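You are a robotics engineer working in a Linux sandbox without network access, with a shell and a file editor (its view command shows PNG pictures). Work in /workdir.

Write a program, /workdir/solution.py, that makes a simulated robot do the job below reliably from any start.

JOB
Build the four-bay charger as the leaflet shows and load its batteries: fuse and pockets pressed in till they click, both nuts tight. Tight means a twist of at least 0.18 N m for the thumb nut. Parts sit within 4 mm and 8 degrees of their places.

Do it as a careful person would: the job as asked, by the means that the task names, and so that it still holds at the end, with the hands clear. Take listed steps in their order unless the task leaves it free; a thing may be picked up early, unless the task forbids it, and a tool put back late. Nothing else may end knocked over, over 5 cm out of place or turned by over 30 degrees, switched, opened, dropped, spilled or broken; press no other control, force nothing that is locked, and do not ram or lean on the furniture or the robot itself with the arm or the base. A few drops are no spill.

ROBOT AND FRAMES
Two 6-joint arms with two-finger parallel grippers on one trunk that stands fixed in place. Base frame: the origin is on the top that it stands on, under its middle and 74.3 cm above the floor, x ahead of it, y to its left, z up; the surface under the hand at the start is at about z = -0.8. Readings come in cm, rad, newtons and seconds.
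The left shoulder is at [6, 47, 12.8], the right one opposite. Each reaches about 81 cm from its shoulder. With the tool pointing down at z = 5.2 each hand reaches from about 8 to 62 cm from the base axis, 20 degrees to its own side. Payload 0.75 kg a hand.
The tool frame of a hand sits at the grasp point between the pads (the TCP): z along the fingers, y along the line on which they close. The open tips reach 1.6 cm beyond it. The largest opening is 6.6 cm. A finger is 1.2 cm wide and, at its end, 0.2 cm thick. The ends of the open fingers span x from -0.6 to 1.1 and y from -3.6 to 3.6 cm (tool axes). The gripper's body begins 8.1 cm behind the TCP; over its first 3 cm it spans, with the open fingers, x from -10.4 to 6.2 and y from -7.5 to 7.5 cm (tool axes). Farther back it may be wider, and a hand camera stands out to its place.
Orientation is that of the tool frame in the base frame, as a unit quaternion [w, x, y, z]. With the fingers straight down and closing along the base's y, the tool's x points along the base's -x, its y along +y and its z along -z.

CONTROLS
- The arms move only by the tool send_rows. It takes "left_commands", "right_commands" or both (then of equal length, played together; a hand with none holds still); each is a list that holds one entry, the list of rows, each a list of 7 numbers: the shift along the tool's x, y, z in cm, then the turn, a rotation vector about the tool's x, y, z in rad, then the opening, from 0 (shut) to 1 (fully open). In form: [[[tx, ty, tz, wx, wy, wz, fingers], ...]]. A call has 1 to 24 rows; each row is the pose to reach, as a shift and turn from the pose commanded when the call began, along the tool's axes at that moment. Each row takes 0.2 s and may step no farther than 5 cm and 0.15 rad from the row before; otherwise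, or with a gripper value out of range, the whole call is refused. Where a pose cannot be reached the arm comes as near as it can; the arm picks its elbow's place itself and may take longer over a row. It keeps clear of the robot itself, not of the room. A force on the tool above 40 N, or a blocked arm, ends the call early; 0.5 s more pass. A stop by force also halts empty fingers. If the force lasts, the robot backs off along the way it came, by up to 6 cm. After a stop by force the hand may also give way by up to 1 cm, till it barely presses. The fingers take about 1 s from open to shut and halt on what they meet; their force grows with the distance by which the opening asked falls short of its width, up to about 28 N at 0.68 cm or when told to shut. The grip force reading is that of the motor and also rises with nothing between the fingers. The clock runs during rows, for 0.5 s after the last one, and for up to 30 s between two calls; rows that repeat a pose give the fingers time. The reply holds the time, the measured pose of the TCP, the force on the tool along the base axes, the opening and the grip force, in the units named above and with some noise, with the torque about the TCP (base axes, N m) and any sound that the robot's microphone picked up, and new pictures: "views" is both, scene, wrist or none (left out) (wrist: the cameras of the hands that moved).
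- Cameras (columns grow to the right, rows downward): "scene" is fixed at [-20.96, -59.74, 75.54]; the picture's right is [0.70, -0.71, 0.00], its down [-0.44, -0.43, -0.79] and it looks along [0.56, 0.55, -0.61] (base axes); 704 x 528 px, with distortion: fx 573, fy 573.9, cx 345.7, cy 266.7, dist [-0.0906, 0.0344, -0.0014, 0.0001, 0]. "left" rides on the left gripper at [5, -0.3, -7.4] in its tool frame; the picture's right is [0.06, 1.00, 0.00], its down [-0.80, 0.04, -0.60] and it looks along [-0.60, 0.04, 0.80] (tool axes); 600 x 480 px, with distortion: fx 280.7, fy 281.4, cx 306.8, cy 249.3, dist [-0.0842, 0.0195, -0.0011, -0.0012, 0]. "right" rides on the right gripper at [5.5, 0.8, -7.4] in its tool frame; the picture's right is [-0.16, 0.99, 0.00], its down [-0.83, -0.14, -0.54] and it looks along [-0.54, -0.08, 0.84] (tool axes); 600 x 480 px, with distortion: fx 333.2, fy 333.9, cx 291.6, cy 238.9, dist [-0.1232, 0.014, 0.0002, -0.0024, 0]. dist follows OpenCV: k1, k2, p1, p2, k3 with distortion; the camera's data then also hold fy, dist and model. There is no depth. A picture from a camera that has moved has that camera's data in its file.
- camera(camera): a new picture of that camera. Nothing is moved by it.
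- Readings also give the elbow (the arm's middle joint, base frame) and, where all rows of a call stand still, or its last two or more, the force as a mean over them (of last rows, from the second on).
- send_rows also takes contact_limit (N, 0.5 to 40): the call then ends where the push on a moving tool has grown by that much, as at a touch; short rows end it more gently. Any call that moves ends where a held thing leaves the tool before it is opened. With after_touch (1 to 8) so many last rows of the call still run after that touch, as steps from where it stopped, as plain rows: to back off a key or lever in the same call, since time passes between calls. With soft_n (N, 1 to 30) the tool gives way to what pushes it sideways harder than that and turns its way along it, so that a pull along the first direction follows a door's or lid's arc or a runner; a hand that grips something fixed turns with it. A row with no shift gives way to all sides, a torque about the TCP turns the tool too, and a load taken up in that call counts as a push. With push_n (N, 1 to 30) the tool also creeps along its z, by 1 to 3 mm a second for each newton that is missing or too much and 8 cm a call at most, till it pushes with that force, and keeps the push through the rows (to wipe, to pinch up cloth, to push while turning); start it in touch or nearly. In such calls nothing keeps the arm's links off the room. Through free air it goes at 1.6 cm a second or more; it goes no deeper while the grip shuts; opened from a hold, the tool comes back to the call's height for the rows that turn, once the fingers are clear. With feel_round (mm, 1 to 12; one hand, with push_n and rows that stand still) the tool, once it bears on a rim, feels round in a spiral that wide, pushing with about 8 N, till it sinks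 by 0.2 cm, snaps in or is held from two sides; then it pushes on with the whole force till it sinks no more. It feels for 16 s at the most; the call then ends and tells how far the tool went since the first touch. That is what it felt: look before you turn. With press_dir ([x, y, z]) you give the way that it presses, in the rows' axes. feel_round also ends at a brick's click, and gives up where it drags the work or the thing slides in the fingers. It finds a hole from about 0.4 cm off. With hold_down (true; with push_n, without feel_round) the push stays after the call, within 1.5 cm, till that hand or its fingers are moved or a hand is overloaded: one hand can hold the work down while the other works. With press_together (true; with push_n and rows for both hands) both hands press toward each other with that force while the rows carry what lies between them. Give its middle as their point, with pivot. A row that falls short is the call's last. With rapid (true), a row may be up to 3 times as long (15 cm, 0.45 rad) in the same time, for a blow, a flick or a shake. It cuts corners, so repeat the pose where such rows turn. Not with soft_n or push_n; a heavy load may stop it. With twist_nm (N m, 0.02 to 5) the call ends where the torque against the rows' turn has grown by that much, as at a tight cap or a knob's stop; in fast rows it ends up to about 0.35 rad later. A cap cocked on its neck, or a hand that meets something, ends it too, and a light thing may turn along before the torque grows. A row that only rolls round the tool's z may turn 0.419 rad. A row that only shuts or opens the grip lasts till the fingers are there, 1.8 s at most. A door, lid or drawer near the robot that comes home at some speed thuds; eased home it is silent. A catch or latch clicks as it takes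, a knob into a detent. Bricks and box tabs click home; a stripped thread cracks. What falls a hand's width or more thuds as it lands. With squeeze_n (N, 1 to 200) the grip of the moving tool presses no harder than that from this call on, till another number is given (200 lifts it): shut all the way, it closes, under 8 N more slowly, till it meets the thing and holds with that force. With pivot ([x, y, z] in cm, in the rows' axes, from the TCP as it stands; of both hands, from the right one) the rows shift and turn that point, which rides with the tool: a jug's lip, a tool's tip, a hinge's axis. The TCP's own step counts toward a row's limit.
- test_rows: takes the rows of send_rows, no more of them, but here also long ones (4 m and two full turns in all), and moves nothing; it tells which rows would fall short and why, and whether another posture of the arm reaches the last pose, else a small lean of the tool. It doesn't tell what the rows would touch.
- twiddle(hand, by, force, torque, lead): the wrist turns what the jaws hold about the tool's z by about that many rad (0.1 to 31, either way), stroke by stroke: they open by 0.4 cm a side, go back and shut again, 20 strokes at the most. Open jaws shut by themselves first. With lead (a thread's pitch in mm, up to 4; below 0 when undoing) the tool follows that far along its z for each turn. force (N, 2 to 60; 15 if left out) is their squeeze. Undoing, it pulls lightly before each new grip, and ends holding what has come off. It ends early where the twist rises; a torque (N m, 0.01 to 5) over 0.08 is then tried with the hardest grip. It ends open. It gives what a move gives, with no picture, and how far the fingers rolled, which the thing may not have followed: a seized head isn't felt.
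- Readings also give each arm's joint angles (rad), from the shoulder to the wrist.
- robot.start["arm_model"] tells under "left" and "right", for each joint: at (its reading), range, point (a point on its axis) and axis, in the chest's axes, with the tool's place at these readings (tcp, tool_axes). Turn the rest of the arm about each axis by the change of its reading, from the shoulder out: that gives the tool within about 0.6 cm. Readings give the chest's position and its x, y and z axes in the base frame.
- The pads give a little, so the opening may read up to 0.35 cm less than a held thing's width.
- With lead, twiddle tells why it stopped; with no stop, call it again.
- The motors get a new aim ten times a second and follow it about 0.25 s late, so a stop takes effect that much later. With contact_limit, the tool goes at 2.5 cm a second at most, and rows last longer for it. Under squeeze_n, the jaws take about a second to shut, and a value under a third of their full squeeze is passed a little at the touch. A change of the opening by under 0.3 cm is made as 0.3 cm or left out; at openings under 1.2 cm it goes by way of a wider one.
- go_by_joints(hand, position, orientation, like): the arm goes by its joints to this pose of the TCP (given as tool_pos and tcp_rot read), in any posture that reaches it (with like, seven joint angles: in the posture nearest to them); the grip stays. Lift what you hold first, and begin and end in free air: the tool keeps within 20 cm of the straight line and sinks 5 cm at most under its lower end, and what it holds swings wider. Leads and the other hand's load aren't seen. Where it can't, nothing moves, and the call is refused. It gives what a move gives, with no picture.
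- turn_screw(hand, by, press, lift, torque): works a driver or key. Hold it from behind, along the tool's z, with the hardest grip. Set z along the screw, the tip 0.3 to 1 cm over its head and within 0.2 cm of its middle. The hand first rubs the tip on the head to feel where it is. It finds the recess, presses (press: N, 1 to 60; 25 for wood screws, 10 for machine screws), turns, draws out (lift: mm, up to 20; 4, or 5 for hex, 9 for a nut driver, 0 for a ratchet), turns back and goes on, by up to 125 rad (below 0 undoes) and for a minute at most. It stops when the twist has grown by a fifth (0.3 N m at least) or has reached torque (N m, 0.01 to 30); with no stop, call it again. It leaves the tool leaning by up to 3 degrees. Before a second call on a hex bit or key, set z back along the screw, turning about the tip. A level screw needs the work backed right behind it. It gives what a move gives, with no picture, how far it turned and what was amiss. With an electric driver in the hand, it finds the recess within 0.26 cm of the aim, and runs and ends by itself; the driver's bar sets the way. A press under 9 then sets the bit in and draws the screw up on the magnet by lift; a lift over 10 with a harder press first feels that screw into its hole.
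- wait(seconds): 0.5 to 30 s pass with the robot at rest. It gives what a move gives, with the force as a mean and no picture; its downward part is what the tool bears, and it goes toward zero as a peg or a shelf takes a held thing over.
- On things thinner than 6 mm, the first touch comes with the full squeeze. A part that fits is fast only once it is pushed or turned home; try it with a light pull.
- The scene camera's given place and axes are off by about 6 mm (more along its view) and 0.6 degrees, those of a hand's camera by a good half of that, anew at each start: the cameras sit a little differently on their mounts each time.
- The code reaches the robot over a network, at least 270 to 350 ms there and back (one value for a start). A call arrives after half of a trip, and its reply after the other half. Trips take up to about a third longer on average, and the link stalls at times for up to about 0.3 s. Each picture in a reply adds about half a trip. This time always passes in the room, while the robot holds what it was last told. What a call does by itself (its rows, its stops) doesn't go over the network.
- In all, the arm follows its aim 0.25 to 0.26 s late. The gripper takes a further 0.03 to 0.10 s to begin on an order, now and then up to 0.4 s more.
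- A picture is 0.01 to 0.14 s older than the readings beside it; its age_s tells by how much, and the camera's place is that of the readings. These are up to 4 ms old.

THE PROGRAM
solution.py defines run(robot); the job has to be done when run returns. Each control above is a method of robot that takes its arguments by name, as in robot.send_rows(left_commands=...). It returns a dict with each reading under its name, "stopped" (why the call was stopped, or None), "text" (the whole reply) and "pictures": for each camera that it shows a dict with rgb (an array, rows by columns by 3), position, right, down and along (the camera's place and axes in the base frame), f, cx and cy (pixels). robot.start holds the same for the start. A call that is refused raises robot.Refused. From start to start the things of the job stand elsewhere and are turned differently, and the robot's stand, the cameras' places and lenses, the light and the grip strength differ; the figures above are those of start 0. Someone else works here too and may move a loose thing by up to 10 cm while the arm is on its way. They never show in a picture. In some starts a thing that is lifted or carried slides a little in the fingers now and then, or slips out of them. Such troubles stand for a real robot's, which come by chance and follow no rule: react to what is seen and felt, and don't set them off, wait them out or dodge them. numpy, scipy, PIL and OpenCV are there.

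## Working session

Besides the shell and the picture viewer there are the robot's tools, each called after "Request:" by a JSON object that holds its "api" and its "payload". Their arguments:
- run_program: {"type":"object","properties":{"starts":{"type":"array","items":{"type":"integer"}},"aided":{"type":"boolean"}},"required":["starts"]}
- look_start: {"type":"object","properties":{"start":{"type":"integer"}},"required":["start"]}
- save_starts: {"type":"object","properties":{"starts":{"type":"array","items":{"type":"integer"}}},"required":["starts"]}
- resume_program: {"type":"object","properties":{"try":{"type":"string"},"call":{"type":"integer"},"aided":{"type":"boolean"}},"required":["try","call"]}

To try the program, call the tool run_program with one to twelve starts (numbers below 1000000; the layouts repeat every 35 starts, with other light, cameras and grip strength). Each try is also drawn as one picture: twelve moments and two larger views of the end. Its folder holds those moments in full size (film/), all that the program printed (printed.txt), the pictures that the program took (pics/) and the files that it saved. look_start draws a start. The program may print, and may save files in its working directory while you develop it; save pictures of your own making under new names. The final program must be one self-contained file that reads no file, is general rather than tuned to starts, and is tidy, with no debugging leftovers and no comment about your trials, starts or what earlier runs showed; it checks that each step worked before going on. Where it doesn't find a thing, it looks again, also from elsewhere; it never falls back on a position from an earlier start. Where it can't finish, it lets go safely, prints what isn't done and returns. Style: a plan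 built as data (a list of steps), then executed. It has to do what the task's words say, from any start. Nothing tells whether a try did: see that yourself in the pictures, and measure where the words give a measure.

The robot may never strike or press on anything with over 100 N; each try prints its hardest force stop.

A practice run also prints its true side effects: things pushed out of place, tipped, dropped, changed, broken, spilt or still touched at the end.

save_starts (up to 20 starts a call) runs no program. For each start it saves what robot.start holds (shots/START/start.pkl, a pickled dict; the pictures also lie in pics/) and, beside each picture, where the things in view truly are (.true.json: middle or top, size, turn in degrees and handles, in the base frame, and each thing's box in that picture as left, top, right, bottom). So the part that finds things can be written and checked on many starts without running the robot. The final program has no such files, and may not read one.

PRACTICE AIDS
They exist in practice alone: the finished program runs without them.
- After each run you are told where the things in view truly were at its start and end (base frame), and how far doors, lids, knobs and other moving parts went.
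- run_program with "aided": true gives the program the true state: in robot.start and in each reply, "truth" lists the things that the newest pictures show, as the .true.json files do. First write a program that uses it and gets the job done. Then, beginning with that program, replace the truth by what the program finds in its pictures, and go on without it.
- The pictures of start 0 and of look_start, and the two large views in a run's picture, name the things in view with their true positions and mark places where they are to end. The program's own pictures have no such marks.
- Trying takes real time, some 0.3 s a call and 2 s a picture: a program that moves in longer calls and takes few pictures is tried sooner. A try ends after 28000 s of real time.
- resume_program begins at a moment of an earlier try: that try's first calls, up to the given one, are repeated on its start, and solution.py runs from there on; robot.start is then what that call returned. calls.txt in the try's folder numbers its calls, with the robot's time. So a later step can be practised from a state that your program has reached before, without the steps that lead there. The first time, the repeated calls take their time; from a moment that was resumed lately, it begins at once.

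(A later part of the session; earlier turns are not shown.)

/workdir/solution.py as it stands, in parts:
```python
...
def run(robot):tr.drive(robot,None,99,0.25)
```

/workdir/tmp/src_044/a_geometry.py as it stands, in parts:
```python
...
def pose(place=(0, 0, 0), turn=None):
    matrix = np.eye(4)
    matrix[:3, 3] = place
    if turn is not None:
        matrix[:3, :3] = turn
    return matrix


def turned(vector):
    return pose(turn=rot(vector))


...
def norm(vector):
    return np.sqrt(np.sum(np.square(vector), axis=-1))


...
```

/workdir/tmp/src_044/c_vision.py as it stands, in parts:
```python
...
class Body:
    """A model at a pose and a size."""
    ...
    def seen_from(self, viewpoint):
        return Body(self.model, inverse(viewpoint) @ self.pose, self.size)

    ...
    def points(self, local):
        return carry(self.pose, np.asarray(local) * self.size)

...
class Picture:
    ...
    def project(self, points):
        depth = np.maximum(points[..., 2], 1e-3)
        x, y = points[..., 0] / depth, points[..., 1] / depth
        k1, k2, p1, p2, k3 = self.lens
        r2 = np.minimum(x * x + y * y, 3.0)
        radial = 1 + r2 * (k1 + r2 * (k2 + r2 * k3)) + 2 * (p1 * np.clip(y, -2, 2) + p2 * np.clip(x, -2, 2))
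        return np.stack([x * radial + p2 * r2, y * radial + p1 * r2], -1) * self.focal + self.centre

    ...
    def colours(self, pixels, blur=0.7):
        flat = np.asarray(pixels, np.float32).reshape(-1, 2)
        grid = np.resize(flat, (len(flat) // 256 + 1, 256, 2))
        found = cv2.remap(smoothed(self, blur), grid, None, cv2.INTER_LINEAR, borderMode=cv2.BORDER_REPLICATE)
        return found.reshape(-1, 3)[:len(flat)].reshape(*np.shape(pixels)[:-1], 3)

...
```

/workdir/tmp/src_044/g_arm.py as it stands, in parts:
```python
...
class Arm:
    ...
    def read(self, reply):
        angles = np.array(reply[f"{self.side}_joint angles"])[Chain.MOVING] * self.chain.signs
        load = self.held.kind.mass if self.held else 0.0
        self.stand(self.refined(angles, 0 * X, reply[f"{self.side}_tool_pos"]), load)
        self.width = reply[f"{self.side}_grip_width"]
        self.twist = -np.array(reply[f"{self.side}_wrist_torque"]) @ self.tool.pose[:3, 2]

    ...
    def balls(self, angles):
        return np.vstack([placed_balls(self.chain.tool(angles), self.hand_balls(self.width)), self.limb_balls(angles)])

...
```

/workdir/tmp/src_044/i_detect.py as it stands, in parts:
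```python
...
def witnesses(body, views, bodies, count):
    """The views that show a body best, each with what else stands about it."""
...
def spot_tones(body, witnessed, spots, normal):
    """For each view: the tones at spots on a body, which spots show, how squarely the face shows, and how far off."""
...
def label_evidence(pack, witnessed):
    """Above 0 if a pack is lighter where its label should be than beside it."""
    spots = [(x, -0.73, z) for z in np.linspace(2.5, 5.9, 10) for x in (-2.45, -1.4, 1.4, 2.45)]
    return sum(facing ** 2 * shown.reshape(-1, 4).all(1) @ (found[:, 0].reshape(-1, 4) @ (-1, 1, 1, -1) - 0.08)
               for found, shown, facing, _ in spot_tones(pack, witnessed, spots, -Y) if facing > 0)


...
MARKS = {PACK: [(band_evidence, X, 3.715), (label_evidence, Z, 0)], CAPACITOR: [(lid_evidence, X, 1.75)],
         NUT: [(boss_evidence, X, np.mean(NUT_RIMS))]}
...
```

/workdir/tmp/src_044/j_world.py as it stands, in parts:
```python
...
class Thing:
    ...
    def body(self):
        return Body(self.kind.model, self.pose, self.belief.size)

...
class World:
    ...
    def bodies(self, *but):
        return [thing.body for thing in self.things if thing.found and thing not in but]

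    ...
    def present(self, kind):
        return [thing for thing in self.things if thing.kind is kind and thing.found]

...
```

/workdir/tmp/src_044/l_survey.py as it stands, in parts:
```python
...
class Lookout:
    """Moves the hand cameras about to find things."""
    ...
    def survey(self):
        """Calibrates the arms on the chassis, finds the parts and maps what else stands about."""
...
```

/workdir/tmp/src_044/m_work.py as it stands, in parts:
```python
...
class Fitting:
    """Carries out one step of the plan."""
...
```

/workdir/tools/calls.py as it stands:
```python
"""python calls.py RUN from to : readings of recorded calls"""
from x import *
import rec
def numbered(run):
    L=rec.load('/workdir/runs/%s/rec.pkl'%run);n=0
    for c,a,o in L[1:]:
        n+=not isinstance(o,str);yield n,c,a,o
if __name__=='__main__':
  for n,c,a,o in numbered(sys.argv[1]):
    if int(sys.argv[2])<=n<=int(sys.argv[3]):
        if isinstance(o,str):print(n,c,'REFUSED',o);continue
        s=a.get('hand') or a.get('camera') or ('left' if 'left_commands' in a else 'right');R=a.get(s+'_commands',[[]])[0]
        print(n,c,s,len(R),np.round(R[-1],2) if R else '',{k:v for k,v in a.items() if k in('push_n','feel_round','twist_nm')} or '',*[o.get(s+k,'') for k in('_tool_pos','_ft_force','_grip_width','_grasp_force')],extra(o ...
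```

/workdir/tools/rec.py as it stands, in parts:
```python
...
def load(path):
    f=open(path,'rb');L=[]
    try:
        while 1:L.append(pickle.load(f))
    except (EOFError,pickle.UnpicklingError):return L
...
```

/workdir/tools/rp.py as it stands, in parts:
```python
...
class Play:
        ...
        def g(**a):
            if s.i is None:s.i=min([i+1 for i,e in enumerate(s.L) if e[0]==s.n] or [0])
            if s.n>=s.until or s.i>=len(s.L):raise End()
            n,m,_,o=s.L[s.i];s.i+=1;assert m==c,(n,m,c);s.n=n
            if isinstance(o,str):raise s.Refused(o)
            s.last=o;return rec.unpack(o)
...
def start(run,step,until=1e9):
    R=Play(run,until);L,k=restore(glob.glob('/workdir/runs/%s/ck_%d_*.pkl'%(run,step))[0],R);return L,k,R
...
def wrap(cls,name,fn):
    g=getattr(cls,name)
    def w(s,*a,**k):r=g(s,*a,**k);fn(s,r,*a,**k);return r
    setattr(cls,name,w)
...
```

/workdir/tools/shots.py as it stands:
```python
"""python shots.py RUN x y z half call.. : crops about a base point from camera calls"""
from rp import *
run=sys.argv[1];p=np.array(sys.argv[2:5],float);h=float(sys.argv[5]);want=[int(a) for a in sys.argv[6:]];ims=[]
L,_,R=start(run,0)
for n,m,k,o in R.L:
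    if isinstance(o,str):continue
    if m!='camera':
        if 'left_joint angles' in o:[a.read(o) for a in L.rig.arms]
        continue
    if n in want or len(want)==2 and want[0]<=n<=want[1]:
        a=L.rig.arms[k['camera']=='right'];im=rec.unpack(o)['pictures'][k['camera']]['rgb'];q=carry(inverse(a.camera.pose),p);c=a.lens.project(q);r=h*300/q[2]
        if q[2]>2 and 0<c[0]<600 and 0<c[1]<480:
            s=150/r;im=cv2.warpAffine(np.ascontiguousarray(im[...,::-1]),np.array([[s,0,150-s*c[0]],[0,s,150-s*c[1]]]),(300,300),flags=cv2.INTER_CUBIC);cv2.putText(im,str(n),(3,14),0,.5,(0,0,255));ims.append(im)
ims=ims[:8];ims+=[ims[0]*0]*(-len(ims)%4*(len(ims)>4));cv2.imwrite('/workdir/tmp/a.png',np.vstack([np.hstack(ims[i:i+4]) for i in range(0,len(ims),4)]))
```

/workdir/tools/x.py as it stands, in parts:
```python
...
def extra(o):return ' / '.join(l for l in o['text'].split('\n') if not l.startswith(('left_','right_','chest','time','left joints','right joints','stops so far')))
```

```bash
cd /workdir/tools; grep -h DROP ../runs/044*/log.txt | awk '{print $3}' | sort | uniq -c | xargs; python3 calls.py 044_start41 261 268 | cut -c1-160; python3 shots.py 044_start41 29.5 12 0.3 6 252 263; cat ../src/i_hunt.py
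```

```text
1 capacitor 3 card 2 fan 2 fuse 2 pack 2 pocket 2 power
261 send_rows left 12 [-2.57  8.03 17.95 -0.   -1.01  0.93  0.87]  [31.56, 9.92, 6.43] [-4.0, 5.3, 0.1] 5.71 0.1 
262 camera left 0       
263 send_rows left 3 [-0.57  0.05  2.95 -0.01 -0.01 -0.02  0.99]  [30.69, 10.46, 4.04] [1.3, -1.5, 2.3] 6.5 0.1 
264 send_rows left 6 [-0.06  0.08  3.   -0.    0.   -0.    0.99]  [29.96, 10.64, 1.88] [2.4, 0.7, 14.6] 6.4 0.0 
265 send_rows left 4 [-0.09 -0.11  0.55 -0.01 -0.01 -0.    0.99]  [29.98, 10.64, 1.86] [1.4, 1.4, 20.4] 6.34 0.0 
266 send_rows left 1 [ 0.15 -0.03 -0.84  0.01  0.01  0.    0.99]  [29.96, 10.64, 1.89] [-4.4, 6.6, 10.0] 6.4 0.0 
267 send_rows left 2 [0. 0. 0. 0. 0. 0. 0.]  [29.81, 10.48, 1.63] [0.7, -0.6, 8.1] 2.08 25.4 
268 send_rows left 2 [0.   0.   0.   0.   0.   0.   0.99]  [29.38, 10.23, 1.92] [-2.1, -1.1, 4.6] 6.44 0.0 
# --------------------------------------------------------------------------
# Finding a thing that has fallen and may lie in any way
# --------------------------------------------------------------------------

class Sketches:
    """A few points on the outline and on the faces of a kind of thing, for each side from which it may be seen."""

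    def __init__(self, kind, size, picture, sides=200, points=28):
        heights = np.linspace(-1, 1, 2 * sides + 1)[1::2]
        self.sides = spins(2, 2.39996 * np.arange(sides)) @ X * np.sqrt(1 - heights ** 2)[:, None] + heights[:, None] * Z
        found = []
        for axes in frames_along(-self.sides, np.zeros(sides)):
            body = Body(kind.model, pose(25 * Z, axes.T) @ pose(-kind.model.middle * size), size)
            outline, surface = Outline(picture, body, [], 60), Surface(picture, body, [])
            edge, face = (np.linspace(0, len(part.point) - 1, points).astype(int) for part in (outline, surface))
            found.append(((np.vstack([outline.point[edge], surface.point[face]]) - 25 * Z) @ axes.T,
                          outline.course[edge] @ axes.T, surface.wanted[face], surface.area))
        self.points, self.courses, self.tones, self.areas = (np.array(column, np.float32) for column in zip(*found))
        self.areas /= self.areas.mean()


class Traces:
    """A view at a third of its size: its tones and edges, and how far the known things account for them."""

    def __init__(self, view, bodies, shapeless):
        picture = self.picture = view.picture
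        self.pose, pixels = view.pose, np.stack(np.meshgrid(*(np.arange(1.0, side, 3) for side in picture.extent)), -1)
        rays, shape = picture.rays(pixels).reshape(-1, 3), pixels.shape[:2]
        far, colours, _, _ = cast(view.fingers + [body.seen_from(self.pose) for body in bodies], rays, picture.up)
        passed = carry(self.pose, rays * np.minimum(np.arange(8, 70, 2)[:, None], far)[..., None])
        vague = ((shapeless.gaps(dots(passed)) < 1) & (passed[..., 2] > -1)).any(0).reshape(shape)
        self.far, self.tones = ndimage.minimum_filter(far.reshape(shape), 2), picture.tones(pixels, 1.0)
        self.explained = np.maximum(likeness(tones(colours / TABLE).reshape(*shape, 3), self.tones, 0.3), 0.8 * vague)
        across, down = (contrast(picture.colours(pixels - way), picture.colours(pixels + way)) for way in 2 * np.eye(2))
        edges = ((across + 1j * down) ** 2).sum(2) / (norm(across) ** 2 + norm(down) ** 2 + 0.1 ** 2)
        edges[vague | (ndimage.morphological_gradient(colours[:, 1].reshape(shape), 3) > 15)] *= 0.3
        self.unrest = np.abs(edges)
        self.edges = {blur: (1 + blur) * ndimage.gaussian_filter(edges, blur) for blur in (0.5, 1.0, 2.0)}

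    def cells(self, seen, margin):
        """Where points in the camera's frame fall, and whether they are in view."""
        pixels = self.picture.project(seen)
        cells = tuple(np.moveaxis(np.clip(pixels, 0, self.picture.extent - 3) // 3, -1, 0)[::-1].astype(int))
        return cells, self.picture.holds(pixels) & (norm(seen) < np.minimum(self.far[cells] - margin, 2 * seen[..., 2]))

    def remoteness(self, spot):
        seen = carry(inverse(self.pose), spot)
        return norm(seen) if self.cells(seen, 0)[1] else np.inf

    def odds(self, wanted, cells):
        """How much better the wanted tones than the known things account for the picture."""
        return np.log((likeness(wanted, self.tones[cells], 0.3) + 0.2) / (self.explained[cells] + 0.3))

    def hints(self, points, palette):
        """How much it looks as if something of one of those tones were at the points."""
        odds = np.max([self.odds(tone, np.s_[:]) for tone in palette], 0)
        cells, shown = self.cells(carry(inverse(self.pose), points), 0.2)
        return shown * np.tanh(2 * ndimage.gaussian_filter(odds + 1.5 * self.unrest, 2.5))[cells]

    def support(self, sketches, middles, turns, blur):
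        """How well the view agrees with each of many poses, given as middles and rotation matrices."""
        middles, turns = carry(inverse(self.pose), middles), np.swapaxes(turns, 1, 2) @ self.pose[:3, :3]
        side = np.argmin((turns @ middles[..., None])[..., 0] @ sketches.sides.T, 1)
        rims, faces = np.split(middles[:, None] + sketches.points[side] @ turns, 2, axis=1)
        courses = sketches.courses[side] @ turns
        along = unit((courses - rims * courses[..., 2:] / rims[..., 2:])[..., :2]) @ (1, 1j)
        (rim, rim_shown), (face, face_shown) = self.cells(rims, 0.4), self.cells(faces, 0.1)
        return (np.mean(rim_shown * -(self.edges[blur][rim] * along.conj() ** 2).real, 1)
                + np.mean(face_shown * self.odds(sketches.tones[side], face), 1) * sketches.areas[side])


def hunt(kind, size, traces, spots, floor, count):
    """The likeliest poses of a thing: a swarm of poses closes in on each of the most promising spots."""
    sketches, radius, random = Sketches(kind, size, traces[0].picture), kind.model.radius * size, np.random.default_rng(0)
    palette = tones(np.unique(kind.model.colours, axis=0) / TABLE)
    hints, found = sum(trace.hints(spots, palette) for trace in traces), []
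    for spot in distinct(spots, hints, np.eye(3) / max(0.8 * radius, 2), 3 * count):
        near = sorted(traces, key=lambda trace: trace.remoteness(spot))[:7]
        middles = spot + 0.3 * radius * random.normal(size=(2500, 3))
        turns = Rotation.random(len(middles), random).as_matrix()
        for blur, scatter in ((2.0, 0.2), (2.0, 0.15), (2.0, 0.1), (1.0, 0.07), (1.0, 0.05), (0.5, 0.03), (0.5, 0)):
            lowest = middles[:, 2] + (turns[:, 2] @ (kind.model.corners - kind.model.middle).T).min(1) * size
            scores = np.mean([trace.support(sketches, middles, turns, blur) for trace in near], 0)
            scores -= 0.5 * np.maximum(floor - 0.2 - lowest, 0)
            parents = np.argsort(-scores)[np.append(np.arange(20), random.integers(20, size=400))]
            steps = scatter * random.normal(size=(len(parents), 6)) * (np.arange(len(parents)) >= 20)[:, None]
            middles = middles[parents] + 0.6 * radius * steps[:, :3]
            turns = turns[parents] @ Rotation.from_rotvec(steps[:, 3:]).as_matrix()
            turns[-60:] = turns[-60:] @ Rotation.create_group("O").as_matrix()[random.integers(24, size=60)]
        found.append((scores.max(), pose(middles[0], turns[0]) @ pose(-kind.model.middle * size)))
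    return [where for _, where in sorted(found, key=lambda entry: -entry[0])[:count]]


def levelled(kind, body, floor):
    """The nearest pose in which a thing lies flat; on the floor, if it is near it."""
    ups = np.array([(turned(turn) @ twin)[2, :3] for turn in FACES_DOWN for twin in kind.twins]) @ body.pose[:3, :3].T
    up = ups[ups[:, 2].argmax()]
    where = swung(body, unit(np.cross(up, Z)) * angle(up, Z))
    gap = carry(where, kind.model.corners * body.size)[:, 2].min() - floor
    return shifted(where, -gap * Z * (gap < 0.6))


def scrutinise(kind, where, size, witnessed, floor):
    """The best fit of a thing near a pose, either way round; lying flat is taken as the likelier."""
    first = examine(kind, where, size, witnessed, False)
    body, finds = Body(kind.model, first.pose, size), [first]
    for axis in (0 * X, X, Y, Z)[:2 if len(kind.twins) > 1 else 4] if first.score > DOUBTFUL / 3 else ():
        free = examine(kind, swung(body, math.pi * body.pose[:3, :3] @ axis), size, witnessed, False)
        flat = examine(kind, levelled(kind, Body(kind.model, free.pose, size), floor), size, witnessed)
        finds += [free, Find(kind, flat.pose, 1.1 * flat.score)]
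    return max(finds, key=lambda find: find.score)
```

View /workdir/tmp/a.png

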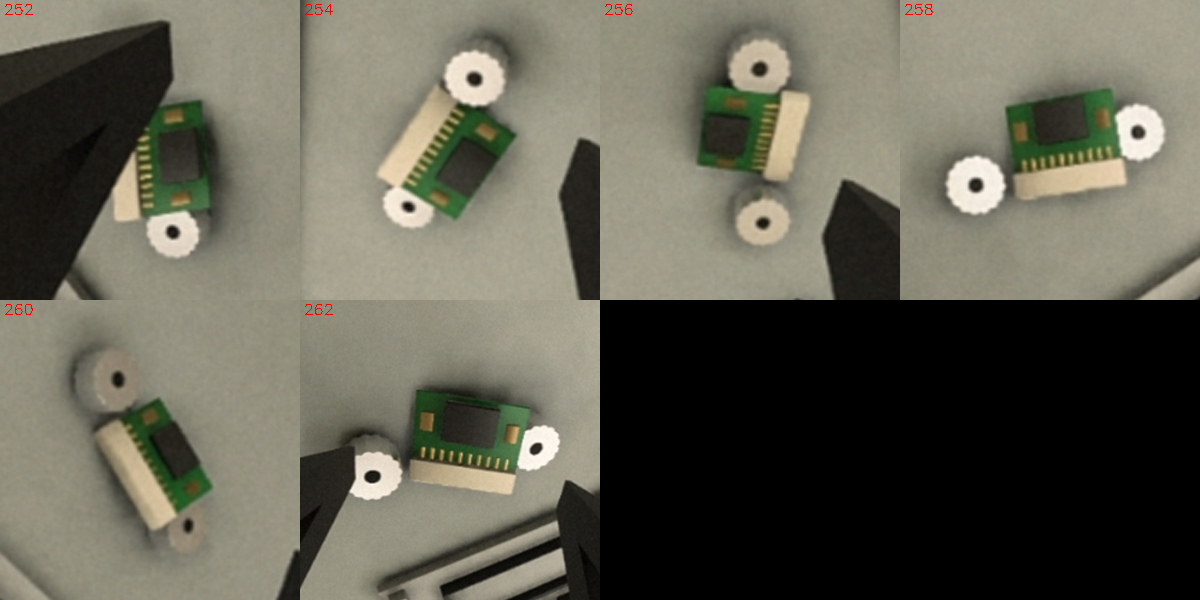

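```bash
cd /workdir/tools; python3 calls.py 044_start43 338 342 | cut -c1-130;  python3 calls.py 044_start43 366 368 | cut -c1-130; W=130 ./lg.sh 044_start43 328 340; echo; W=130 ./ev.sh 044_start41 1040 1140 | grep -v dip | head -16; echo;  W=130 ./lg.sh 044_start42 1112 1136 | head -12; cat > /tmp/t.py <<'E'
from rp import *
L,k,R=start('044_start43',7)
for n,m,a,o in R.L:
    if n in(420,421,422,423) and not isinstance(o,str) and 'left_joint angles' in o:
        [x.read(o) for x in L.rig.arms];l,r=L.rig.arms;A,B=l.balls(l.joints.true),r.balls(r.joints.true);D=norm(A[:,None,:3]-B[:,:3])-A[:,None,3]-B[:,3];i,j=np.unravel_index(D.argmin(),D.shape);print(n,D.min(),i,j,len(A),A[i],B[j],extra(o)[:150])
E
python3 - < /tmp/t.py; grep -n -A3 "^PALM_BALLS\|^FINGER_BALLS" ../src/b_models.py; grep -n "^SURE\|^DOUBTFUL\|^BENCH" ../src/*.py
```

```text
338 send_rows right 3 [ 0.48 -0.11  2.41  0.    0.01  0.    0.79]  [26.64, -46.11, 4.14] [1.9, 0.5, 2.3] 5.21 0.0 
339 send_rows right 7 [ 0.14  0.35  2.98 -0.01  0.   -0.01  0.79]  [26.79, -45.87, 1.17] [0.1, -0.3, 3.6] 5.21 0.2 
340 send_rows right 1 [-0.33  0.02 -0.29 -0.   -0.01  0.    0.79]  [26.81, -45.91, 1.16] [4.0, -0.1, -1.8] 5.21 0.0 
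341 send_rows right 2 [0. 0. 0. 0. 0. 0. 0.]  [26.8, -45.87, 1.16] [2.4, 0.7, 0.5] 1.97 31.0 
342 send_rows right 2 [0.   0.   0.   0.   0.   0.   0.79]  [26.8, -45.85, 1.16] [2.8, 0.5, -2.8] 5.27 0.1 
366 send_rows right 7 [ 0.07  0.16  2.99 -0.01  0.    0.    0.79]  [26.97, -45.33, 1.12] [1.3, 0.8, 3.6] 5.27 0.0 
367 send_rows right 1 [-0.3   0.12 -0.3  -0.   -0.01 -0.    0.79]  [27.01, -45.38, 1.11] [-1.3, 0.0, 0.8] 5.27 0.1 
368 send_rows right 2 [0. 0. 0. 0. 0. 0. 0.]  [27.02, -45.43, 1.14] [-1.1, -0.6, 5.9] 2.0 30.2 
 332 sight r chassis ok 0.63 n272 s1.0 [0 0 0 -0 0 -0] T[1 1 -7] t0
 332 sight l chassis ok 0.72 n206 s1.1 [-0.1 -0 -0 0 -0 0] T[1 1 -7] t0
 332 sight l fan ok 0.61 n96 s1.3 [-0.3 0.1 3 -0 -0.5 -0.2] T[1 0 4] t0
 332 sight r fan ok 0.66 n162 s2.4 [0.1 0 -0.2 -0.7 0.1 0.2] T[1 0 3] t0
 332 check [0.4 0.1 2.7 -0.7 -0.6 0] F[0 1 -4] w5.83
 332 STEP 7
 332 CARRY fuse right via [28 5] from [27 -44] tilt 7 8 w3.23 cost 28.8
 332 CARRY fuse right via [25 -35] from [27 -44] tilt 0 0 w3.23 cost 9.3
 337 sight r fuse ok 0.61 n170 s1.4 [0.7 -1.5 0.5 0.2 0.1 0.1] T[1 2 3] t90
 338 settle 0 0.201

1048 CARRY pocket left via [26 42] from [25 2] tilt 37 52 w3.39 cost 12.0
1056 grasp [0.3 0 -0.9 0 -0 0] w3.17
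1067 CARRY pocket left final from [26 42] tilt 53 38 w2.24 cost 5.6
1075 grasp [-0.3 -0 0.9 0 0.1 -0] w2.21
1089 >> send_rows heard: snap
1090 push (12,) {} [-0.9 -0.8 1.1 -0.5 1.1 -0.5] F[-1 1 3] w2.21
1095 check [-0 0 -0 0 -0 0] F[1 -1 -3] w4.22
1095 STEP 15
1095 CARRY pack left final from [18 -7] tilt 1 0 w1.44 cost 3.2
1103 grasp [-0.5 0 -0.9 -0 0 -0] w1.42
1110 !! The pack: it is the wrong way round.
1112 CARRY pack left final from [25 21] tilt 3 0 w1.42 cost 1.7
1138 check [-0.3 -0.2 0.3 0.6 0.2 -1.1] F[1 -1 -3] w3.43
1138 STEP 16
1138 CARRY pack left final from [21 -9] tilt 15 15 w1.44 cost 3.5

1112 grasp [1.6 0 -0.8 -0 0.3 0] w5.55
1114 sight l pack ok 0.53 n518 s0.8 [-0.1 -2.1 1.3 -2.5 0 0.1] T[6 0 -3] t90
1118 sight l cover FAIL 0.00 n0 s0.0 [0 0 0 0 0 0] T[8 0 -3] t0
1118 !! The pack: the work is not where it was.
1120 sight l pack ok 0.52 n513 s0.5 [0.1 -0.2 0.1 -0.2 -0.1 -0.1] T[9 0 0] t1
420 2.1124039268629264 27 75 78 [ 35.9 -10.5  21.1   0.1] [ 39.8  -14.77  22.7    3.8 ] left hand out of reach, approached as far as the arm can: row 1 (row 1: the arm would meet the other arm; short by 3.1 cm and 0.035 rad)
421 1.6734077732373756 27 75 78 [ 35.9  -10.51  21.1    0.1 ] [ 39.78 -14.45  20.44   3.8 ] 
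422 1.7601009623727801 27 75 78 [ 35.9  -10.51  21.1    0.1 ] [ 39.84 -14.48  20.3    3.8 ] 
147:FINGER_BALLS = finger_balls()
148:PALM_BALLS = np.array([(0, y, -8.7, 2.2) for y in (-5.7, -2.9, 0, 2.9, 5.7)]
149-                      + [(-1.5, 0, -11.2, 3.3), (-5.5, 0, -11.5, 2.6), (-8.2, -1, -11.9, 2.8), (-8.2, 1, -11.9, 2.8),
150-                         (3.3, 0, -9.0, 1.8)])
151-# The robot's own feet as boxes (x, y, length, width, bottom, top): about a shoulder, and about the trunk.
../src/i_detect.py:5:BENCH = np.array([[-6.0, -60.0], [72.0, 74.0]])    # corners of the area that the arms can work in
../src/i_detect.py:6:SURE, DOUBTFUL = 0.47, 0.35                        # scores above which a find is beyond doubt, and worth a try
```

```bash
cd /workdir/tools; cat > /tmp/t.py <<'E'
from rp import *
T={}
for n,m,a,o in numbered('044_start41'):
    if not isinstance(o,str):
        for t in o.get('truth',[]):
            if t['name'] in('training pack','charger chassis'):T[(t['name'][-4:],tuple(np.round(np.array(t['centre'][:2])/3).astype(int).tolist()))]=(n,t['yaw'])
print(T)
import dev
def rm(s,r,thing,views):
    wit=witnesses(thing.body,views,s.bodies(thing),16);size=s.belief.size
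    for ev,axis,h in MARKS[thing.kind]:
        swap=pose(h*size*Z,rot(math.pi*axis))@pose(-h*size*Z);print(R.n,r,ev.__name__,ev(thing.body,wit),ev(Body(thing.kind.model,thing.pose@swap,size),wit))
wrap(World,'read_marks',rm)
L,k,R=start('044_start41',15,1135);F=Fitting(L,PLAN[k])
for t in L.world.present(PACK):print(t.pose[:2,3].round(),math.degrees(math.atan2(t.pose[1,0],t.pose[0,0])))
try:F.run()
except End:pass
E
OMP_NUM_THREADS=1 python3 - < /tmp/t.py; sed -n '/^def witnesses/,$p' ../src/i_detect.py
```

```text
{('ssis', (7, 8)): (1294, -153.0), ('pack', (6, -2)): (1105, 56.0), ('pack', (7, -3)): (1149, 56.0), ('pack', (9, -4)): (1234, 56.0), ('pack', (10, -5)): (1265, 56.0), ('pack', (9, 7)): (1128, -152.0), ('pack', (8, 7)): (1294, -152.0), ('pack', (10, 1)): (1179, -56.0), ('pack', (8, 1)): (1180, -171.0), ('pack', (7, 2)): (1202, 104.0), ('pack', (8, 8)): (1203, -154.0), ('pack', (7, 10)): (1294, -152.0), ('pack', (7, 1)): (1236, -55.0), ('pack', (6, 6)): (1294, -153.0), ('pack', (4, 5)): (1267, -101.0), ('pack', (5, 9)): (1294, -152.0)}
[ 29. -14.] 55.82158540017149
[21. -9.] 56.19829397387463
[ 26. -12.] 55.807157725902876
[18. -7.] -124.1659586644544
1110 False band_evidence 11 0
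1110 False label_evidence 10.744962922521204 0
The pack: it is the wrong way round.
1121 True band_evidence 15 0
1121 True label_evidence 0 -1.0641612272902352
def witnesses(body, views, bodies, count):
    """The views that show a body best, each with what else stands about it."""
    ranked = []
    for view in views:
        seen = body.seen_from(view.pose)
        if view.window.margins(seen.middle) > 0:
            others = view.fingers + nearby(seen, [other.seen_from(view.pose) for other in bodies + view.other_fingers])
            share = Surface(view.picture, seen, others).share
            if share > 0.3:
                ranked.append((share / norm(seen.middle), view, others))
    return [entry[1:] for entry in sorted(ranked, key=lambda entry: -entry[0])[:count]]


def examine(kind, where, size, witnessed, level=True):
    """Fits a thing, which may be known to rest on a level floor, to a few views; scores it by the better half."""
    upright, turn = adjoint(pose(kind.model.middle * size, where[:3, :3].T)), min(25 / kind.model.radius, 8)
    doubt = upright @ (spread((0.3, 0.3, 0.06), (0.5, 0.5, turn)) if level else spread(0.3, turn)) @ upright.T
    slack, marks, smooth = np.pad(spread(0.07, 0.15), (0, 1)), [0.0], 0
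    for view, others in witnessed:
        guess = Body(kind.look, where, size).seen_from(view.pose)
        result = fit(view.picture, guess, np.pad(doubt, (0, 1)) + slack, others, 200)
        if result.match > 0.35:
            information, gradient = result.told(guess, slack)
            doubt = np.linalg.inv(np.linalg.inv(doubt) + information[:6, :6])
            where = where @ nudge(doubt @ gradient[:6])
            doubt *= 2
    for view, others in witnessed:
        result = fit(view.picture, Body(kind.look, where, size).seen_from(view.pose), slack, others, 200)
        marks.append(result.match * math.sqrt(Surface(view.picture, result.body, others).match()))
        smooth += kind is NUT and abs(where[2, 2]) > 0.7 and not knurled(view.picture, result.body)
    score = float(np.mean(sorted(marks)[-max(len(marks) // 2, 2):]))
    return Find(kind, where, score / 3 if 2 * smooth > len(witnessed) else score)


def spot_tones(body, witnessed, spots, normal):
    """For each view: the tones at spots on a body, which spots show, how squarely the face shows, and how far off."""
    for view, others in witnessed:
        seen = body.seen_from(view.pose)
        points = seen.points(spots)
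        pixels, middle = view.picture.project(points), points.mean(0)
        shown = view.picture.holds(pixels) & (cast([seen, *others], unit(points))[0] > norm(points) - 0.6)
        yield view.picture.tones(pixels), shown, -unit(middle) @ seen.pose[:3, :3] @ normal, norm(middle)


def circles(radii, height, count=24):
    turns = np.arange(count) * 2 * math.pi / count
    return [(radius * math.cos(turn), radius * math.sin(turn), height) for radius in radii for turn in turns]


def band_evidence(pack, witnessed):
    """How many points about a pack's band are seen to have its colour."""
    girth = [*itertools.product(np.linspace(-2.4, 2.4, 9), (-0.73, 0.73)), (-2.95, 0), (2.95, 0)]
    spots = [(x, y, z) for x, y in girth for z in (6.2, 6.5, 6.8, 7.1)]
    return sum(np.sum(found[shown, 1] < -0.35) for found, shown, _, _ in spot_tones(pack, witnessed, spots, Y))


def label_evidence(pack, witnessed):
    """Above 0 if a pack is lighter where its label should be than beside it."""
    spots = [(x, -0.73, z) for z in np.linspace(2.5, 5.9, 10) for x in (-2.45, -1.4, 1.4, 2.45)]
    return sum(facing ** 2 * shown.reshape(-1, 4).all(1) @ (found[:, 0].reshape(-1, 4) @ (-1, 1, 1, -1) - 0.08)
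               for found, shown, facing, _ in spot_tones(pack, witnessed, spots, -Y) if facing > 0)


def lid_evidence(capacitor, witnessed):
    """Above 0 if a capacitor is pale and not blue where its top should be."""
    seen = spot_tones(capacitor, witnessed, circles((0.25, 0.5), 3.5), Z)
    return sum(np.median(found[:, 2]) + 0.25 for found, shown, facing, _ in seen if facing > 0.28 and shown.all())


def boss_evidence(nut, witnessed):
    """Above 0 if a nut's face shows a dark line where the edge of its boss should be."""
    seen = spot_tones(nut, witnessed, circles((0.58, 0.74, 0.9), NUT_RIMS[0]), -Z)
    return sum(np.maximum(np.diff(found[:, 0].reshape(3, -1), 2, 0), 0).mean() * far - 0.33
               for found, shown, facing, far in seen if facing > 0.6 and shown.all())


# What tells a thing's ends or faces apart, and the half turn (axis, height of its middle) that swaps them.
MARKS = {PACK: [(band_evidence, X, 3.715), (label_evidence, Z, 0)], CAPACITOR: [(lid_evidence, X, 1.75)],
         NUT: [(boss_evidence, X, np.mean(NUT_RIMS))]}


def swung(body, turn):
    """The pose of a body turned about its middle by a rotation vector."""
    return pose(body.middle) @ turned(turn) @ pose(-body.middle) @ body.pose


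def bare_table(view):
    """Which pixels of a view, at a third of its size, belong to wide and even patches of the table's colour."""
    small = cv2.resize(smoothed(view.picture, 1.0), None, fx=1 / 3, fy=1 / 3, interpolation=cv2.INTER_AREA)
    found = tones(small / view.picture.white)
    slope = np.hypot(*(norm(change) for change in np.gradient(found, axis=(0, 1))))
    patches = ndimage.label((slope < 0.025) & (np.abs(found[..., 0] + 0.07) < 0.25) & (norm(found[..., 1:]) < 0.12))[0]
    return (patches > 0) & (np.bincount(patches.ravel())[patches] > 0.02 * patches.size)


def carve(views, bodies, cells, floor, levels=30):
    """How high (cm) unknown things may stand on the cells: no higher than where the table is seen past them."""
    points = np.concatenate(np.broadcast_arrays(cells[..., None, :1], cells[..., None, 1:],
                                                floor + 0.5 + np.arange(levels)[:, None]), -1).astype(np.float32)
    looks, clears = np.zeros(points.shape[:-1]), np.zeros(points.shape[:-1])
    for view in views:
        bare, picture = bare_table(view), view.picture
        far = cast([body.seen_from(view.pose) for body in bodies], view.window.rays.reshape(-1, 3))[0]
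        far = ndimage.minimum_filter(far.reshape(view.window.room.shape), 3)
        far = cv2.resize(far, bare.shape[::-1], interpolation=cv2.INTER_NEAREST)
        room = 3 * ndimage.distance_transform_edt(bare | (far < 500))
        seen = carry(inverse(view.pose).astype(np.float32), points)
        shown = view.window.margins(seen) > 12
        column, row = (picture.project(seen[shown]) / 3).astype(int).T
        distance = norm(seen[shown])
        passed = distance < np.where(bare, 1e3, far)[row, column] + 1
        looks[shown] += passed
        clears[shown] += passed & (room[row, column] * distance > 0.5 * picture.focal[0])
    return np.cumprod(clears <= 0.2 * looks, -1).sum(-1)
```

```bash
cd /workdir/tools; cat > t_lab.py <<'E'
from rp import *
run=sys.argv[1];R=Play(run);ims=[]
def rm(s,r,thing,views):
    wit=witnesses(thing.body,views,s.bodies(thing),16);size=s.belief.size;o=Body(PACK.model,thing.pose@turned(math.pi*Z),size)
    print(thing.pose[:2,3].round(),*[[round(float(e),1) for w in wit if (e:=label_evidence(b,[w]))] for b in(thing.body,o)])
    for b in(thing.body,o):
        v,_=max(wit,key=lambda w:abs(label_evidence(b,[w])));g=np.stack(np.meshgrid(np.linspace(-3.3,3.3,110),-.73,np.linspace(7.6,0,127),indexing='ij'),-1)[:,0].transpose(1,0,2)
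        ims.append(v.picture.colours(v.picture.project(b.seen_from(v.pose).points(g.reshape(-1,3)))).reshape(127,110,3))
wrap(World,'read_marks',rm)
World.map_terrain=lambda *a:None
Lookout(World(Rig(R))).survey()
im=np.hstack(ims);cv2.imwrite('/workdir/tmp/a.png',np.clip(im[...,::-1]*255/im.max()*1.3,0,255))
E
time OMP_NUM_THREADS=1 python3 t_lab.py 044_start41
```

```text
[ 29. -14.] [0.9, 1.0, -0.9, -0.2, -3.2] [-0.2, -0.7, -0.9, -0.1, -0.4, -0.3, -0.3, -0.1]
[21. -9.] [1.7, -1.2, -0.4] [-0.5, -0.8, -0.4, -0.3, 0.0]
[ 26. -12.] [1.0, 0.8, -0.9, -2.2, -1.4] [-0.8, -0.7, -0.0, -0.5, -0.6, -0.3, -0.1, -0.0]
[18. -7.] [-0.0, -0.0, -0.2, 0.0, -0.5, -0.4, -0.4] [-0.0, -0.1, -0.0, -1.3, -1.2][ WARN:0@28.197] global loadsave.cpp:1063 imwrite_ Unsupported depth image for selected encoder is fallbacked to CV_8U.

real	0m28.638s
user	0m28.449s
sys	0m0.258s
```

View /workdir/tmp/a.png

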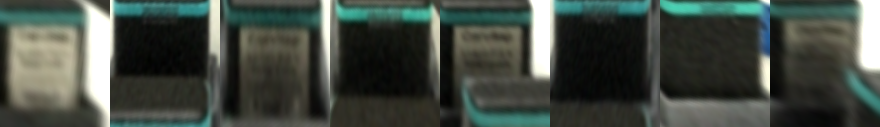

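```bash
cd /workdir/tools; cat > t_lab.py <<'E'
from rp import *
run=sys.argv[1];R=Play(run);out=[]
T=[t for n,m,a,o in R.L[:110] if not isinstance(o,str) for t in o.get('truth',[]) if t['name']=='training pack']
XS,ZS=np.arange(-3.2,3.21,.2),np.linspace(2.5,5.9,10)
def rm(s,thing,views):
    wit=witnesses(thing.body,views,s.bodies(thing),16);size=s.belief.size;o=Body(PACK.model,thing.pose@turned(math.pi*Z),size)
    y=min(T,key=lambda t:norm(thing.body.middle-t['centre']))['yaw']*DEG;ok=thing.pose[:2,0]@(math.cos(y),math.sin(y))>0
    out.append([[(f[:,0].reshape(10,-1),sh.reshape(10,-1),fa,d) for f,sh,fa,d in spot_tones(b,wit,[(x,-.73,z) for z in ZS for x in XS],-Y) if fa>0] for b in(thing.body,o)[::1 if ok else -1]]+[y/DEG])
World.read_marks=rm
World.map_terrain=lambda *a:None
Lookout(World(Rig(R))).survey()
pickle.dump(out,open('/workdir/tmp/lab_%s.pkl'%run,'wb'))
E
(cd ../runs; ls -d 039* 040* 041* 044*) | OMP_NUM_THREADS=1 xargs -P2 -n1 timeout 120 python3 t_lab.py 2>&1 | tail -3; ls ../tmp/lab_* | wc -l
```

```text
24
```

```bash
cd /workdir/tools; cat > /tmp/t.py <<'E'
import pickle,glob,numpy as np
XS=np.arange(-3.2,3.21,.2);ix=lambda *xs:[int(round((x+3.2)/.2)) for x in xs]
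D=[(f[-15:-4],p) for f in sorted(glob.glob('/workdir/tmp/lab_*')) for p in pickle.load(open(f,'rb'))]
print('mixed yaws',sum(np.ptp(np.cos(np.radians([p[2]-D[i][1][2] for _,p in D[i:i+4]])))>1 for i in range(0,len(D),4)),len(D))
def old(V):return sum(fa**2*sh[:,ix(-2.4,-1.4,1.4,2.4)].all(1)@(f[:,ix(-2.4,-1.4,1.4,2.4)]@(-1,1,1,-1)-.08) for f,sh,fa,d in V)
def mk(inner,outer,cap,bias,p,mode):
    def e(V):
        s=0
        for f,sh,fa,d in V:
            g=np.where(sh,f,np.inf);l,r=g[:,ix(*[-x for x in outer])].min(1),g[:,ix(*outer)].min(1);side={'min':np.minimum(l,r),'max':np.maximum(l,r),'mean':(l+r)/2}[mode]
            ok=sh[:,ix(*inner)].all(1)&np.isfinite(side);s+=fa**p*(np.clip(f[:,ix(*inner)].min(1)-side,0,cap)-bias)[ok].sum()
        return s
    return e
def rep(n,e):
    m=np.array([e(p[0])-e(p[1]) for _,p in D]);print(n,(np.sort(m)[:7]/np.median(m)).round(2),np.median(m).round(1),[D[i][0][-7:] for i in np.argsort(m)[:2]])
rep('old',old)
for mode in('min','mean','max'):
  for inner in((-1,0,1),):
    for outer in((2.2,2.6,3.0),(2.0,2.4,2.8)):
      for cap,bias in((.6,.1),(.6,.2),(.4,.1)):rep((mode,outer,cap,bias),mk(inner,outer,cap,bias,2,mode))
E
python3 /tmp/t.py
```

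```text
mixed yaws 6 96
old [-0.65 -0.08  0.01  0.12  0.22  0.27  0.31] 2.3 ['start41', 'start41']
('min', (2.2, 2.6, 3.0), 0.6, 0.1) [-0.18 -0.11 -0.1   0.04  0.17  0.25  0.33] 0.9 ['start43', 'start16']
('min', (2.2, 2.6, 3.0), 0.6, 0.2) [0.05 0.1  0.26 0.28 0.29 0.3  0.34] 1.7 ['start16', 'start37']
('min', (2.2, 2.6, 3.0), 0.4, 0.1) [-0.1  -0.06 -0.05  0.08  0.2   0.26  0.33] 0.9 ['start43', 'start16']
('min', (2.0, 2.4, 2.8), 0.6, 0.1) [-0.11 -0.05  0.04  0.09  0.24  0.29  0.32] 0.9 ['start16', 'start43']
('min', (2.0, 2.4, 2.8), 0.6, 0.2) [0.12 0.26 0.32 0.32 0.33 0.34 0.36] 1.6 ['start16', 'start37']
('min', (2.0, 2.4, 2.8), 0.4, 0.1) [-0.07 -0.03  0.07  0.12  0.26  0.29  0.33] 0.8 ['start16', 'start43']
('mean', (2.2, 2.6, 3.0), 0.6, 0.1) [0.17 0.19 0.22 0.31 0.43 0.46 0.49] 0.9 ['start45', 'start13']
('mean', (2.2, 2.6, 3.0), 0.6, 0.2) [0.08 0.1  0.11 0.23 0.28 0.28 0.32] 1.4 ['start45', 'start13']
('mean', (2.2, 2.6, 3.0), 0.4, 0.1) [0.17 0.2  0.23 0.3  0.45 0.48 0.52] 0.8 ['start45', 'start13']
('mean', (2.0, 2.4, 2.8), 0.6, 0.1) [0.14 0.2  0.24 0.33 0.38 0.42 0.45] 0.9 ['start45', 'start13']
('mean', (2.0, 2.4, 2.8), 0.6, 0.2) [0.06 0.1  0.12 0.17 0.19 0.28 0.3 ] 1.4 ['start45', 'start13']
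('mean', (2.0, 2.4, 2.8), 0.4, 0.1) [0.15 0.21 0.24 0.31 0.39 0.42 0.46] 0.9 ['start45', 'start13']
('max', (2.2, 2.6, 3.0), 0.6, 0.1) [0.   0.01 0.03 0.13 0.17 0.32 0.34] 0.8 ['start13', 'start11']
('max', (2.2, 2.6, 3.0), 0.6, 0.2) [-0.16 -0.15 -0.02 -0.    0.01  0.03  0.04] 1.4 ['start11', 'start15']
('max', (2.2, 2.6, 3.0), 0.4, 0.1) [0.   0.01 0.03 0.13 0.17 0.32 0.34] 0.8 ['start13', 'start11']
('max', (2.0, 2.4, 2.8), 0.6, 0.1) [0.03 0.04 0.05 0.09 0.18 0.18 0.25] 0.8 ['start13', 'start13']
('max', (2.0, 2.4, 2.8), 0.6, 0.2) [-0.28 -0.08 -0.06 -0.01 -0.    0.    0.06] 1.4 ['start15', 'start11']
('max', (2.0, 2.4, 2.8), 0.4, 0.1) [0.03 0.04 0.05 0.09 0.18 0.19 0.23] 0.8 ['start13', 'start13']
```

```bash
cd /workdir/tools; diff -rq ../src ../tmp/src_044; cat > /tmp/t.py <<'E'
import pickle,glob,numpy as np
XS=np.arange(-3.2,3.21,.2);ix=lambda *xs:[int(round((x+3.2)/.2)) for x in xs]
D=[(f[-15:-4],p) for f in sorted(glob.glob('/workdir/tmp/lab_*')) for p in pickle.load(open(f,'rb'))]
def rows(V,inner,outer):
    for f,sh,fa,d in V:
        k=ix(*[-x for x in outer],*inner,*outer);g=f[:,k].reshape(10,3,-1).min(2);ok=sh[:,k].all(1)
        yield fa,(g@(-.5,1,-.5))[ok]
for inner,outer in(((-1,0,1),(2.2,2.6,3.0)),((-.8,.8),(2.2,2.6)),((-1,0,1),(2.0,2.4,2.8)),((-1.2,1.2),(2.2,2.8))):
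    for lo,hi in((0,.3),(.3,.5),(.5,1)):
        print(inner,outer,lo,*[np.percentile(np.concatenate([r for _,p in D for fa,r in rows(p[s],inner,outer) if lo<fa<=hi]),[10,50,90]).round(2) for s in(0,1)])
    for cap,bias,pw in((.25,.08,2),(.25,.1,2),(.25,.1,1),(.25,.12,2),(.4,.12,2)):
        m=np.array([[sum(fa**pw*(np.clip(r,0,cap)-bias).sum() for fa,r in rows(p[s],inner,outer)) for s in(0,1)]+[sum(fa**pw*len(r) for s in(0,1) for fa,r in rows(p[s],inner,outer))] for _,p in D])
        print('   ',cap,bias,pw,np.sort((m[:,0]-m[:,1])/m[:,2])[:6].round(3),m[:,2].min().round(1))
E
python3 /tmp/t.py
```

```text
(-1, 0, 1) (2.2, 2.6, 3.0) 0 [-0.18  0.09  0.41] [-0.24 -0.06  0.14]
(-1, 0, 1) (2.2, 2.6, 3.0) 0.3 [0.07 0.23 0.55] [-0.19 -0.08  0.05]
(-1, 0, 1) (2.2, 2.6, 3.0) 0.5 [0.11 0.5  0.98] [-0.1  -0.05  0.02]
    0.25 0.08 2 [0.034 0.037 0.039 0.042 0.042 0.045] 0.1
    0.25 0.1 2 [0.035 0.044 0.045 0.059 0.059 0.061] 0.1
    0.25 0.1 1 [0.034 0.037 0.038 0.039 0.047 0.048] 1.2
    0.25 0.12 2 [0.033 0.049 0.057 0.057 0.068 0.07 ] 0.1
    0.4 0.12 2 [0.039 0.057 0.062 0.07  0.072 0.074] 0.1
(-0.8, 0.8) (2.2, 2.6) 0 [-0.2   0.07  0.36] [-0.25 -0.08  0.09]
(-0.8, 0.8) (2.2, 2.6) 0.3 [0.05 0.23 0.5 ] [-0.19 -0.08  0.03]
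(-0.8, 0.8) (2.2, 2.6) 0.5 [-0.05  0.53  0.98] [-0.1  -0.04  0.02]
    0.25 0.08 2 [0.033 0.036 0.044 0.048 0.048 0.05 ] 0.1
    0.25 0.1 2 [0.032 0.047 0.048 0.054 0.055 0.058] 0.1
    0.25 0.1 1 [0.034 0.034 0.037 0.046 0.049 0.052] 1.2
    0.25 0.12 2 [0.032 0.049 0.06  0.06  0.06  0.064] 0.1
    0.4 0.12 2 [0.039 0.059 0.06  0.063 0.067 0.069] 0.1
(-1, 0, 1) (2.0, 2.4, 2.8) 0 [-0.15  0.09  0.38] [-0.22 -0.06  0.13]
(-1, 0, 1) (2.0, 2.4, 2.8) 0.3 [0.07 0.23 0.53] [-0.15 -0.06  0.07]
(-1, 0, 1) (2.0, 2.4, 2.8) 0.5 [0.18 0.57 0.95] [-0.08 -0.03  0.02]
    0.25 0.08 2 [0.034 0.04  0.041 0.043 0.043 0.045] 0.1
    0.25 0.1 2 [0.045 0.046 0.049 0.057 0.061 0.063] 0.1
    0.25 0.1 1 [0.033 0.038 0.046 0.047 0.048 0.049] 1.2
    0.25 0.12 2 [0.051 0.056 0.057 0.063 0.069 0.069] 0.1
    0.4 0.12 2 [0.056 0.057 0.063 0.071 0.075 0.08 ] 0.1
(-1.2, 1.2) (2.2, 2.8) 0 [-0.19  0.09  0.39] [-0.22 -0.07  0.11]
(-1.2, 1.2) (2.2, 2.8) 0.3 [0.07 0.24 0.52] [-0.2  -0.08  0.04]
(-1.2, 1.2) (2.2, 2.8) 0.5 [-0.02  0.47  0.94] [-0.1  -0.04  0.02]
    0.25 0.08 2 [0.035 0.045 0.047 0.05  0.05  0.051] 0.1
    0.25 0.1 2 [0.046 0.047 0.06  0.061 0.063 0.063] 0.1
    0.25 0.1 1 [0.036 0.041 0.049 0.051 0.054 0.054] 1.2
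    0.25 0.12 2 [0.045 0.058 0.062 0.064 0.065 0.073] 0.1
    0.4 0.12 2 [0.05  0.058 0.073 0.073 0.075 0.078] 0.1
```

```bash
cd /workdir/tools; cat ed.py; head -30 ../src/a_geometry.py; grep -n -A8 "^def card_solids" ../src/b_models.py; cat build.sh stub.sh
```

```text
import glob
def sub(f,a,b,n=1):
    f=f if f.startswith('/') else '/workdir/'+f if '/' in f else glob.glob('/workdir/src/'+f+'*.py')[0]
    s=open(f).read();assert s.count(a)>=1,(f,a);assert n==0 or s.count(a)==1,('multiple',f,a);open(f,'w').write(s.replace(a,b))
"""Builds the four-bay charger and loads its batteries.

The hand cameras find the parts by fitting solid models to their pictures.  One
Kalman filter holds the parts' poses and the errors of both arms.  Each step of
PLAN fetches a part, sets it down for a new grip where it has to be turned over
or is out of reach, puts it into its seat and checks that it sits there.
"""
import functools
import itertools
import math
import re
from dataclasses import dataclass, field

import cv2
import numpy as np
from scipy import ndimage
from scipy.sparse.csgraph import dijkstra
from scipy.spatial import ConvexHull
from scipy.spatial.transform import Rotation

# --------------------------------------------------------------------------
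# Poses (4 x 4 matrices; lengths in cm, angles in rad)
# --------------------------------------------------------------------------

DEG, QUARTER = math.pi / 180, math.pi / 2
X, Y, Z = np.eye(3)
FACES_DOWN = [0 * X, QUARTER * X, -QUARTER * X, QUARTER * Y, -QUARTER * Y, math.pi * X]    # a turn for each side of a box


def rot(vector):
46:def card_solids():
47-    return [box(0, 0, 0.7, 4.6, (0, 1.15), IVORY), box(0, 0, 0.16, 4.6, (1.15, 4.0), GREEN),
48-            box(0, 0, 0.8, 2.2, (2.07, 3.8), BLACK)]
49-
50-
51-def supply_solids():
52-    holes = [box(0.7 * i, 0.8 * j - 1.2, 0.34, 0.34, (3.3, 3.405), GREY) for i in range(-5, 6) for j in range(4)]
53-    return [box(0, 0, 8.4, 4.0, (0, 3.4), STEEL), box(0, 0, 4.0, 4.002, (1.1, 2.6), YELLOW)] + holes
54-
#!/bin/bash
cd /workdir; python - <<'F'
import glob,re
s='\n\n\n'.join(open(f).read().strip('\n') for f in sorted(glob.glob('src/*.py')))+'\n'
open('solution.py','w').write(s);compile(s,'solution.py','exec');print(len(s.split('\n')),'lines')
F
#!/bin/bash
# usage: stub.sh 'python args for tr.drive'
cat > /workdir/solution.py <<F
import os;os.environ['OMP_NUM_THREADS']='1'
import sys;sys.path.insert(0,'/workdir/tools')
import tr
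def run(robot):tr.drive(robot,$1)
F
```

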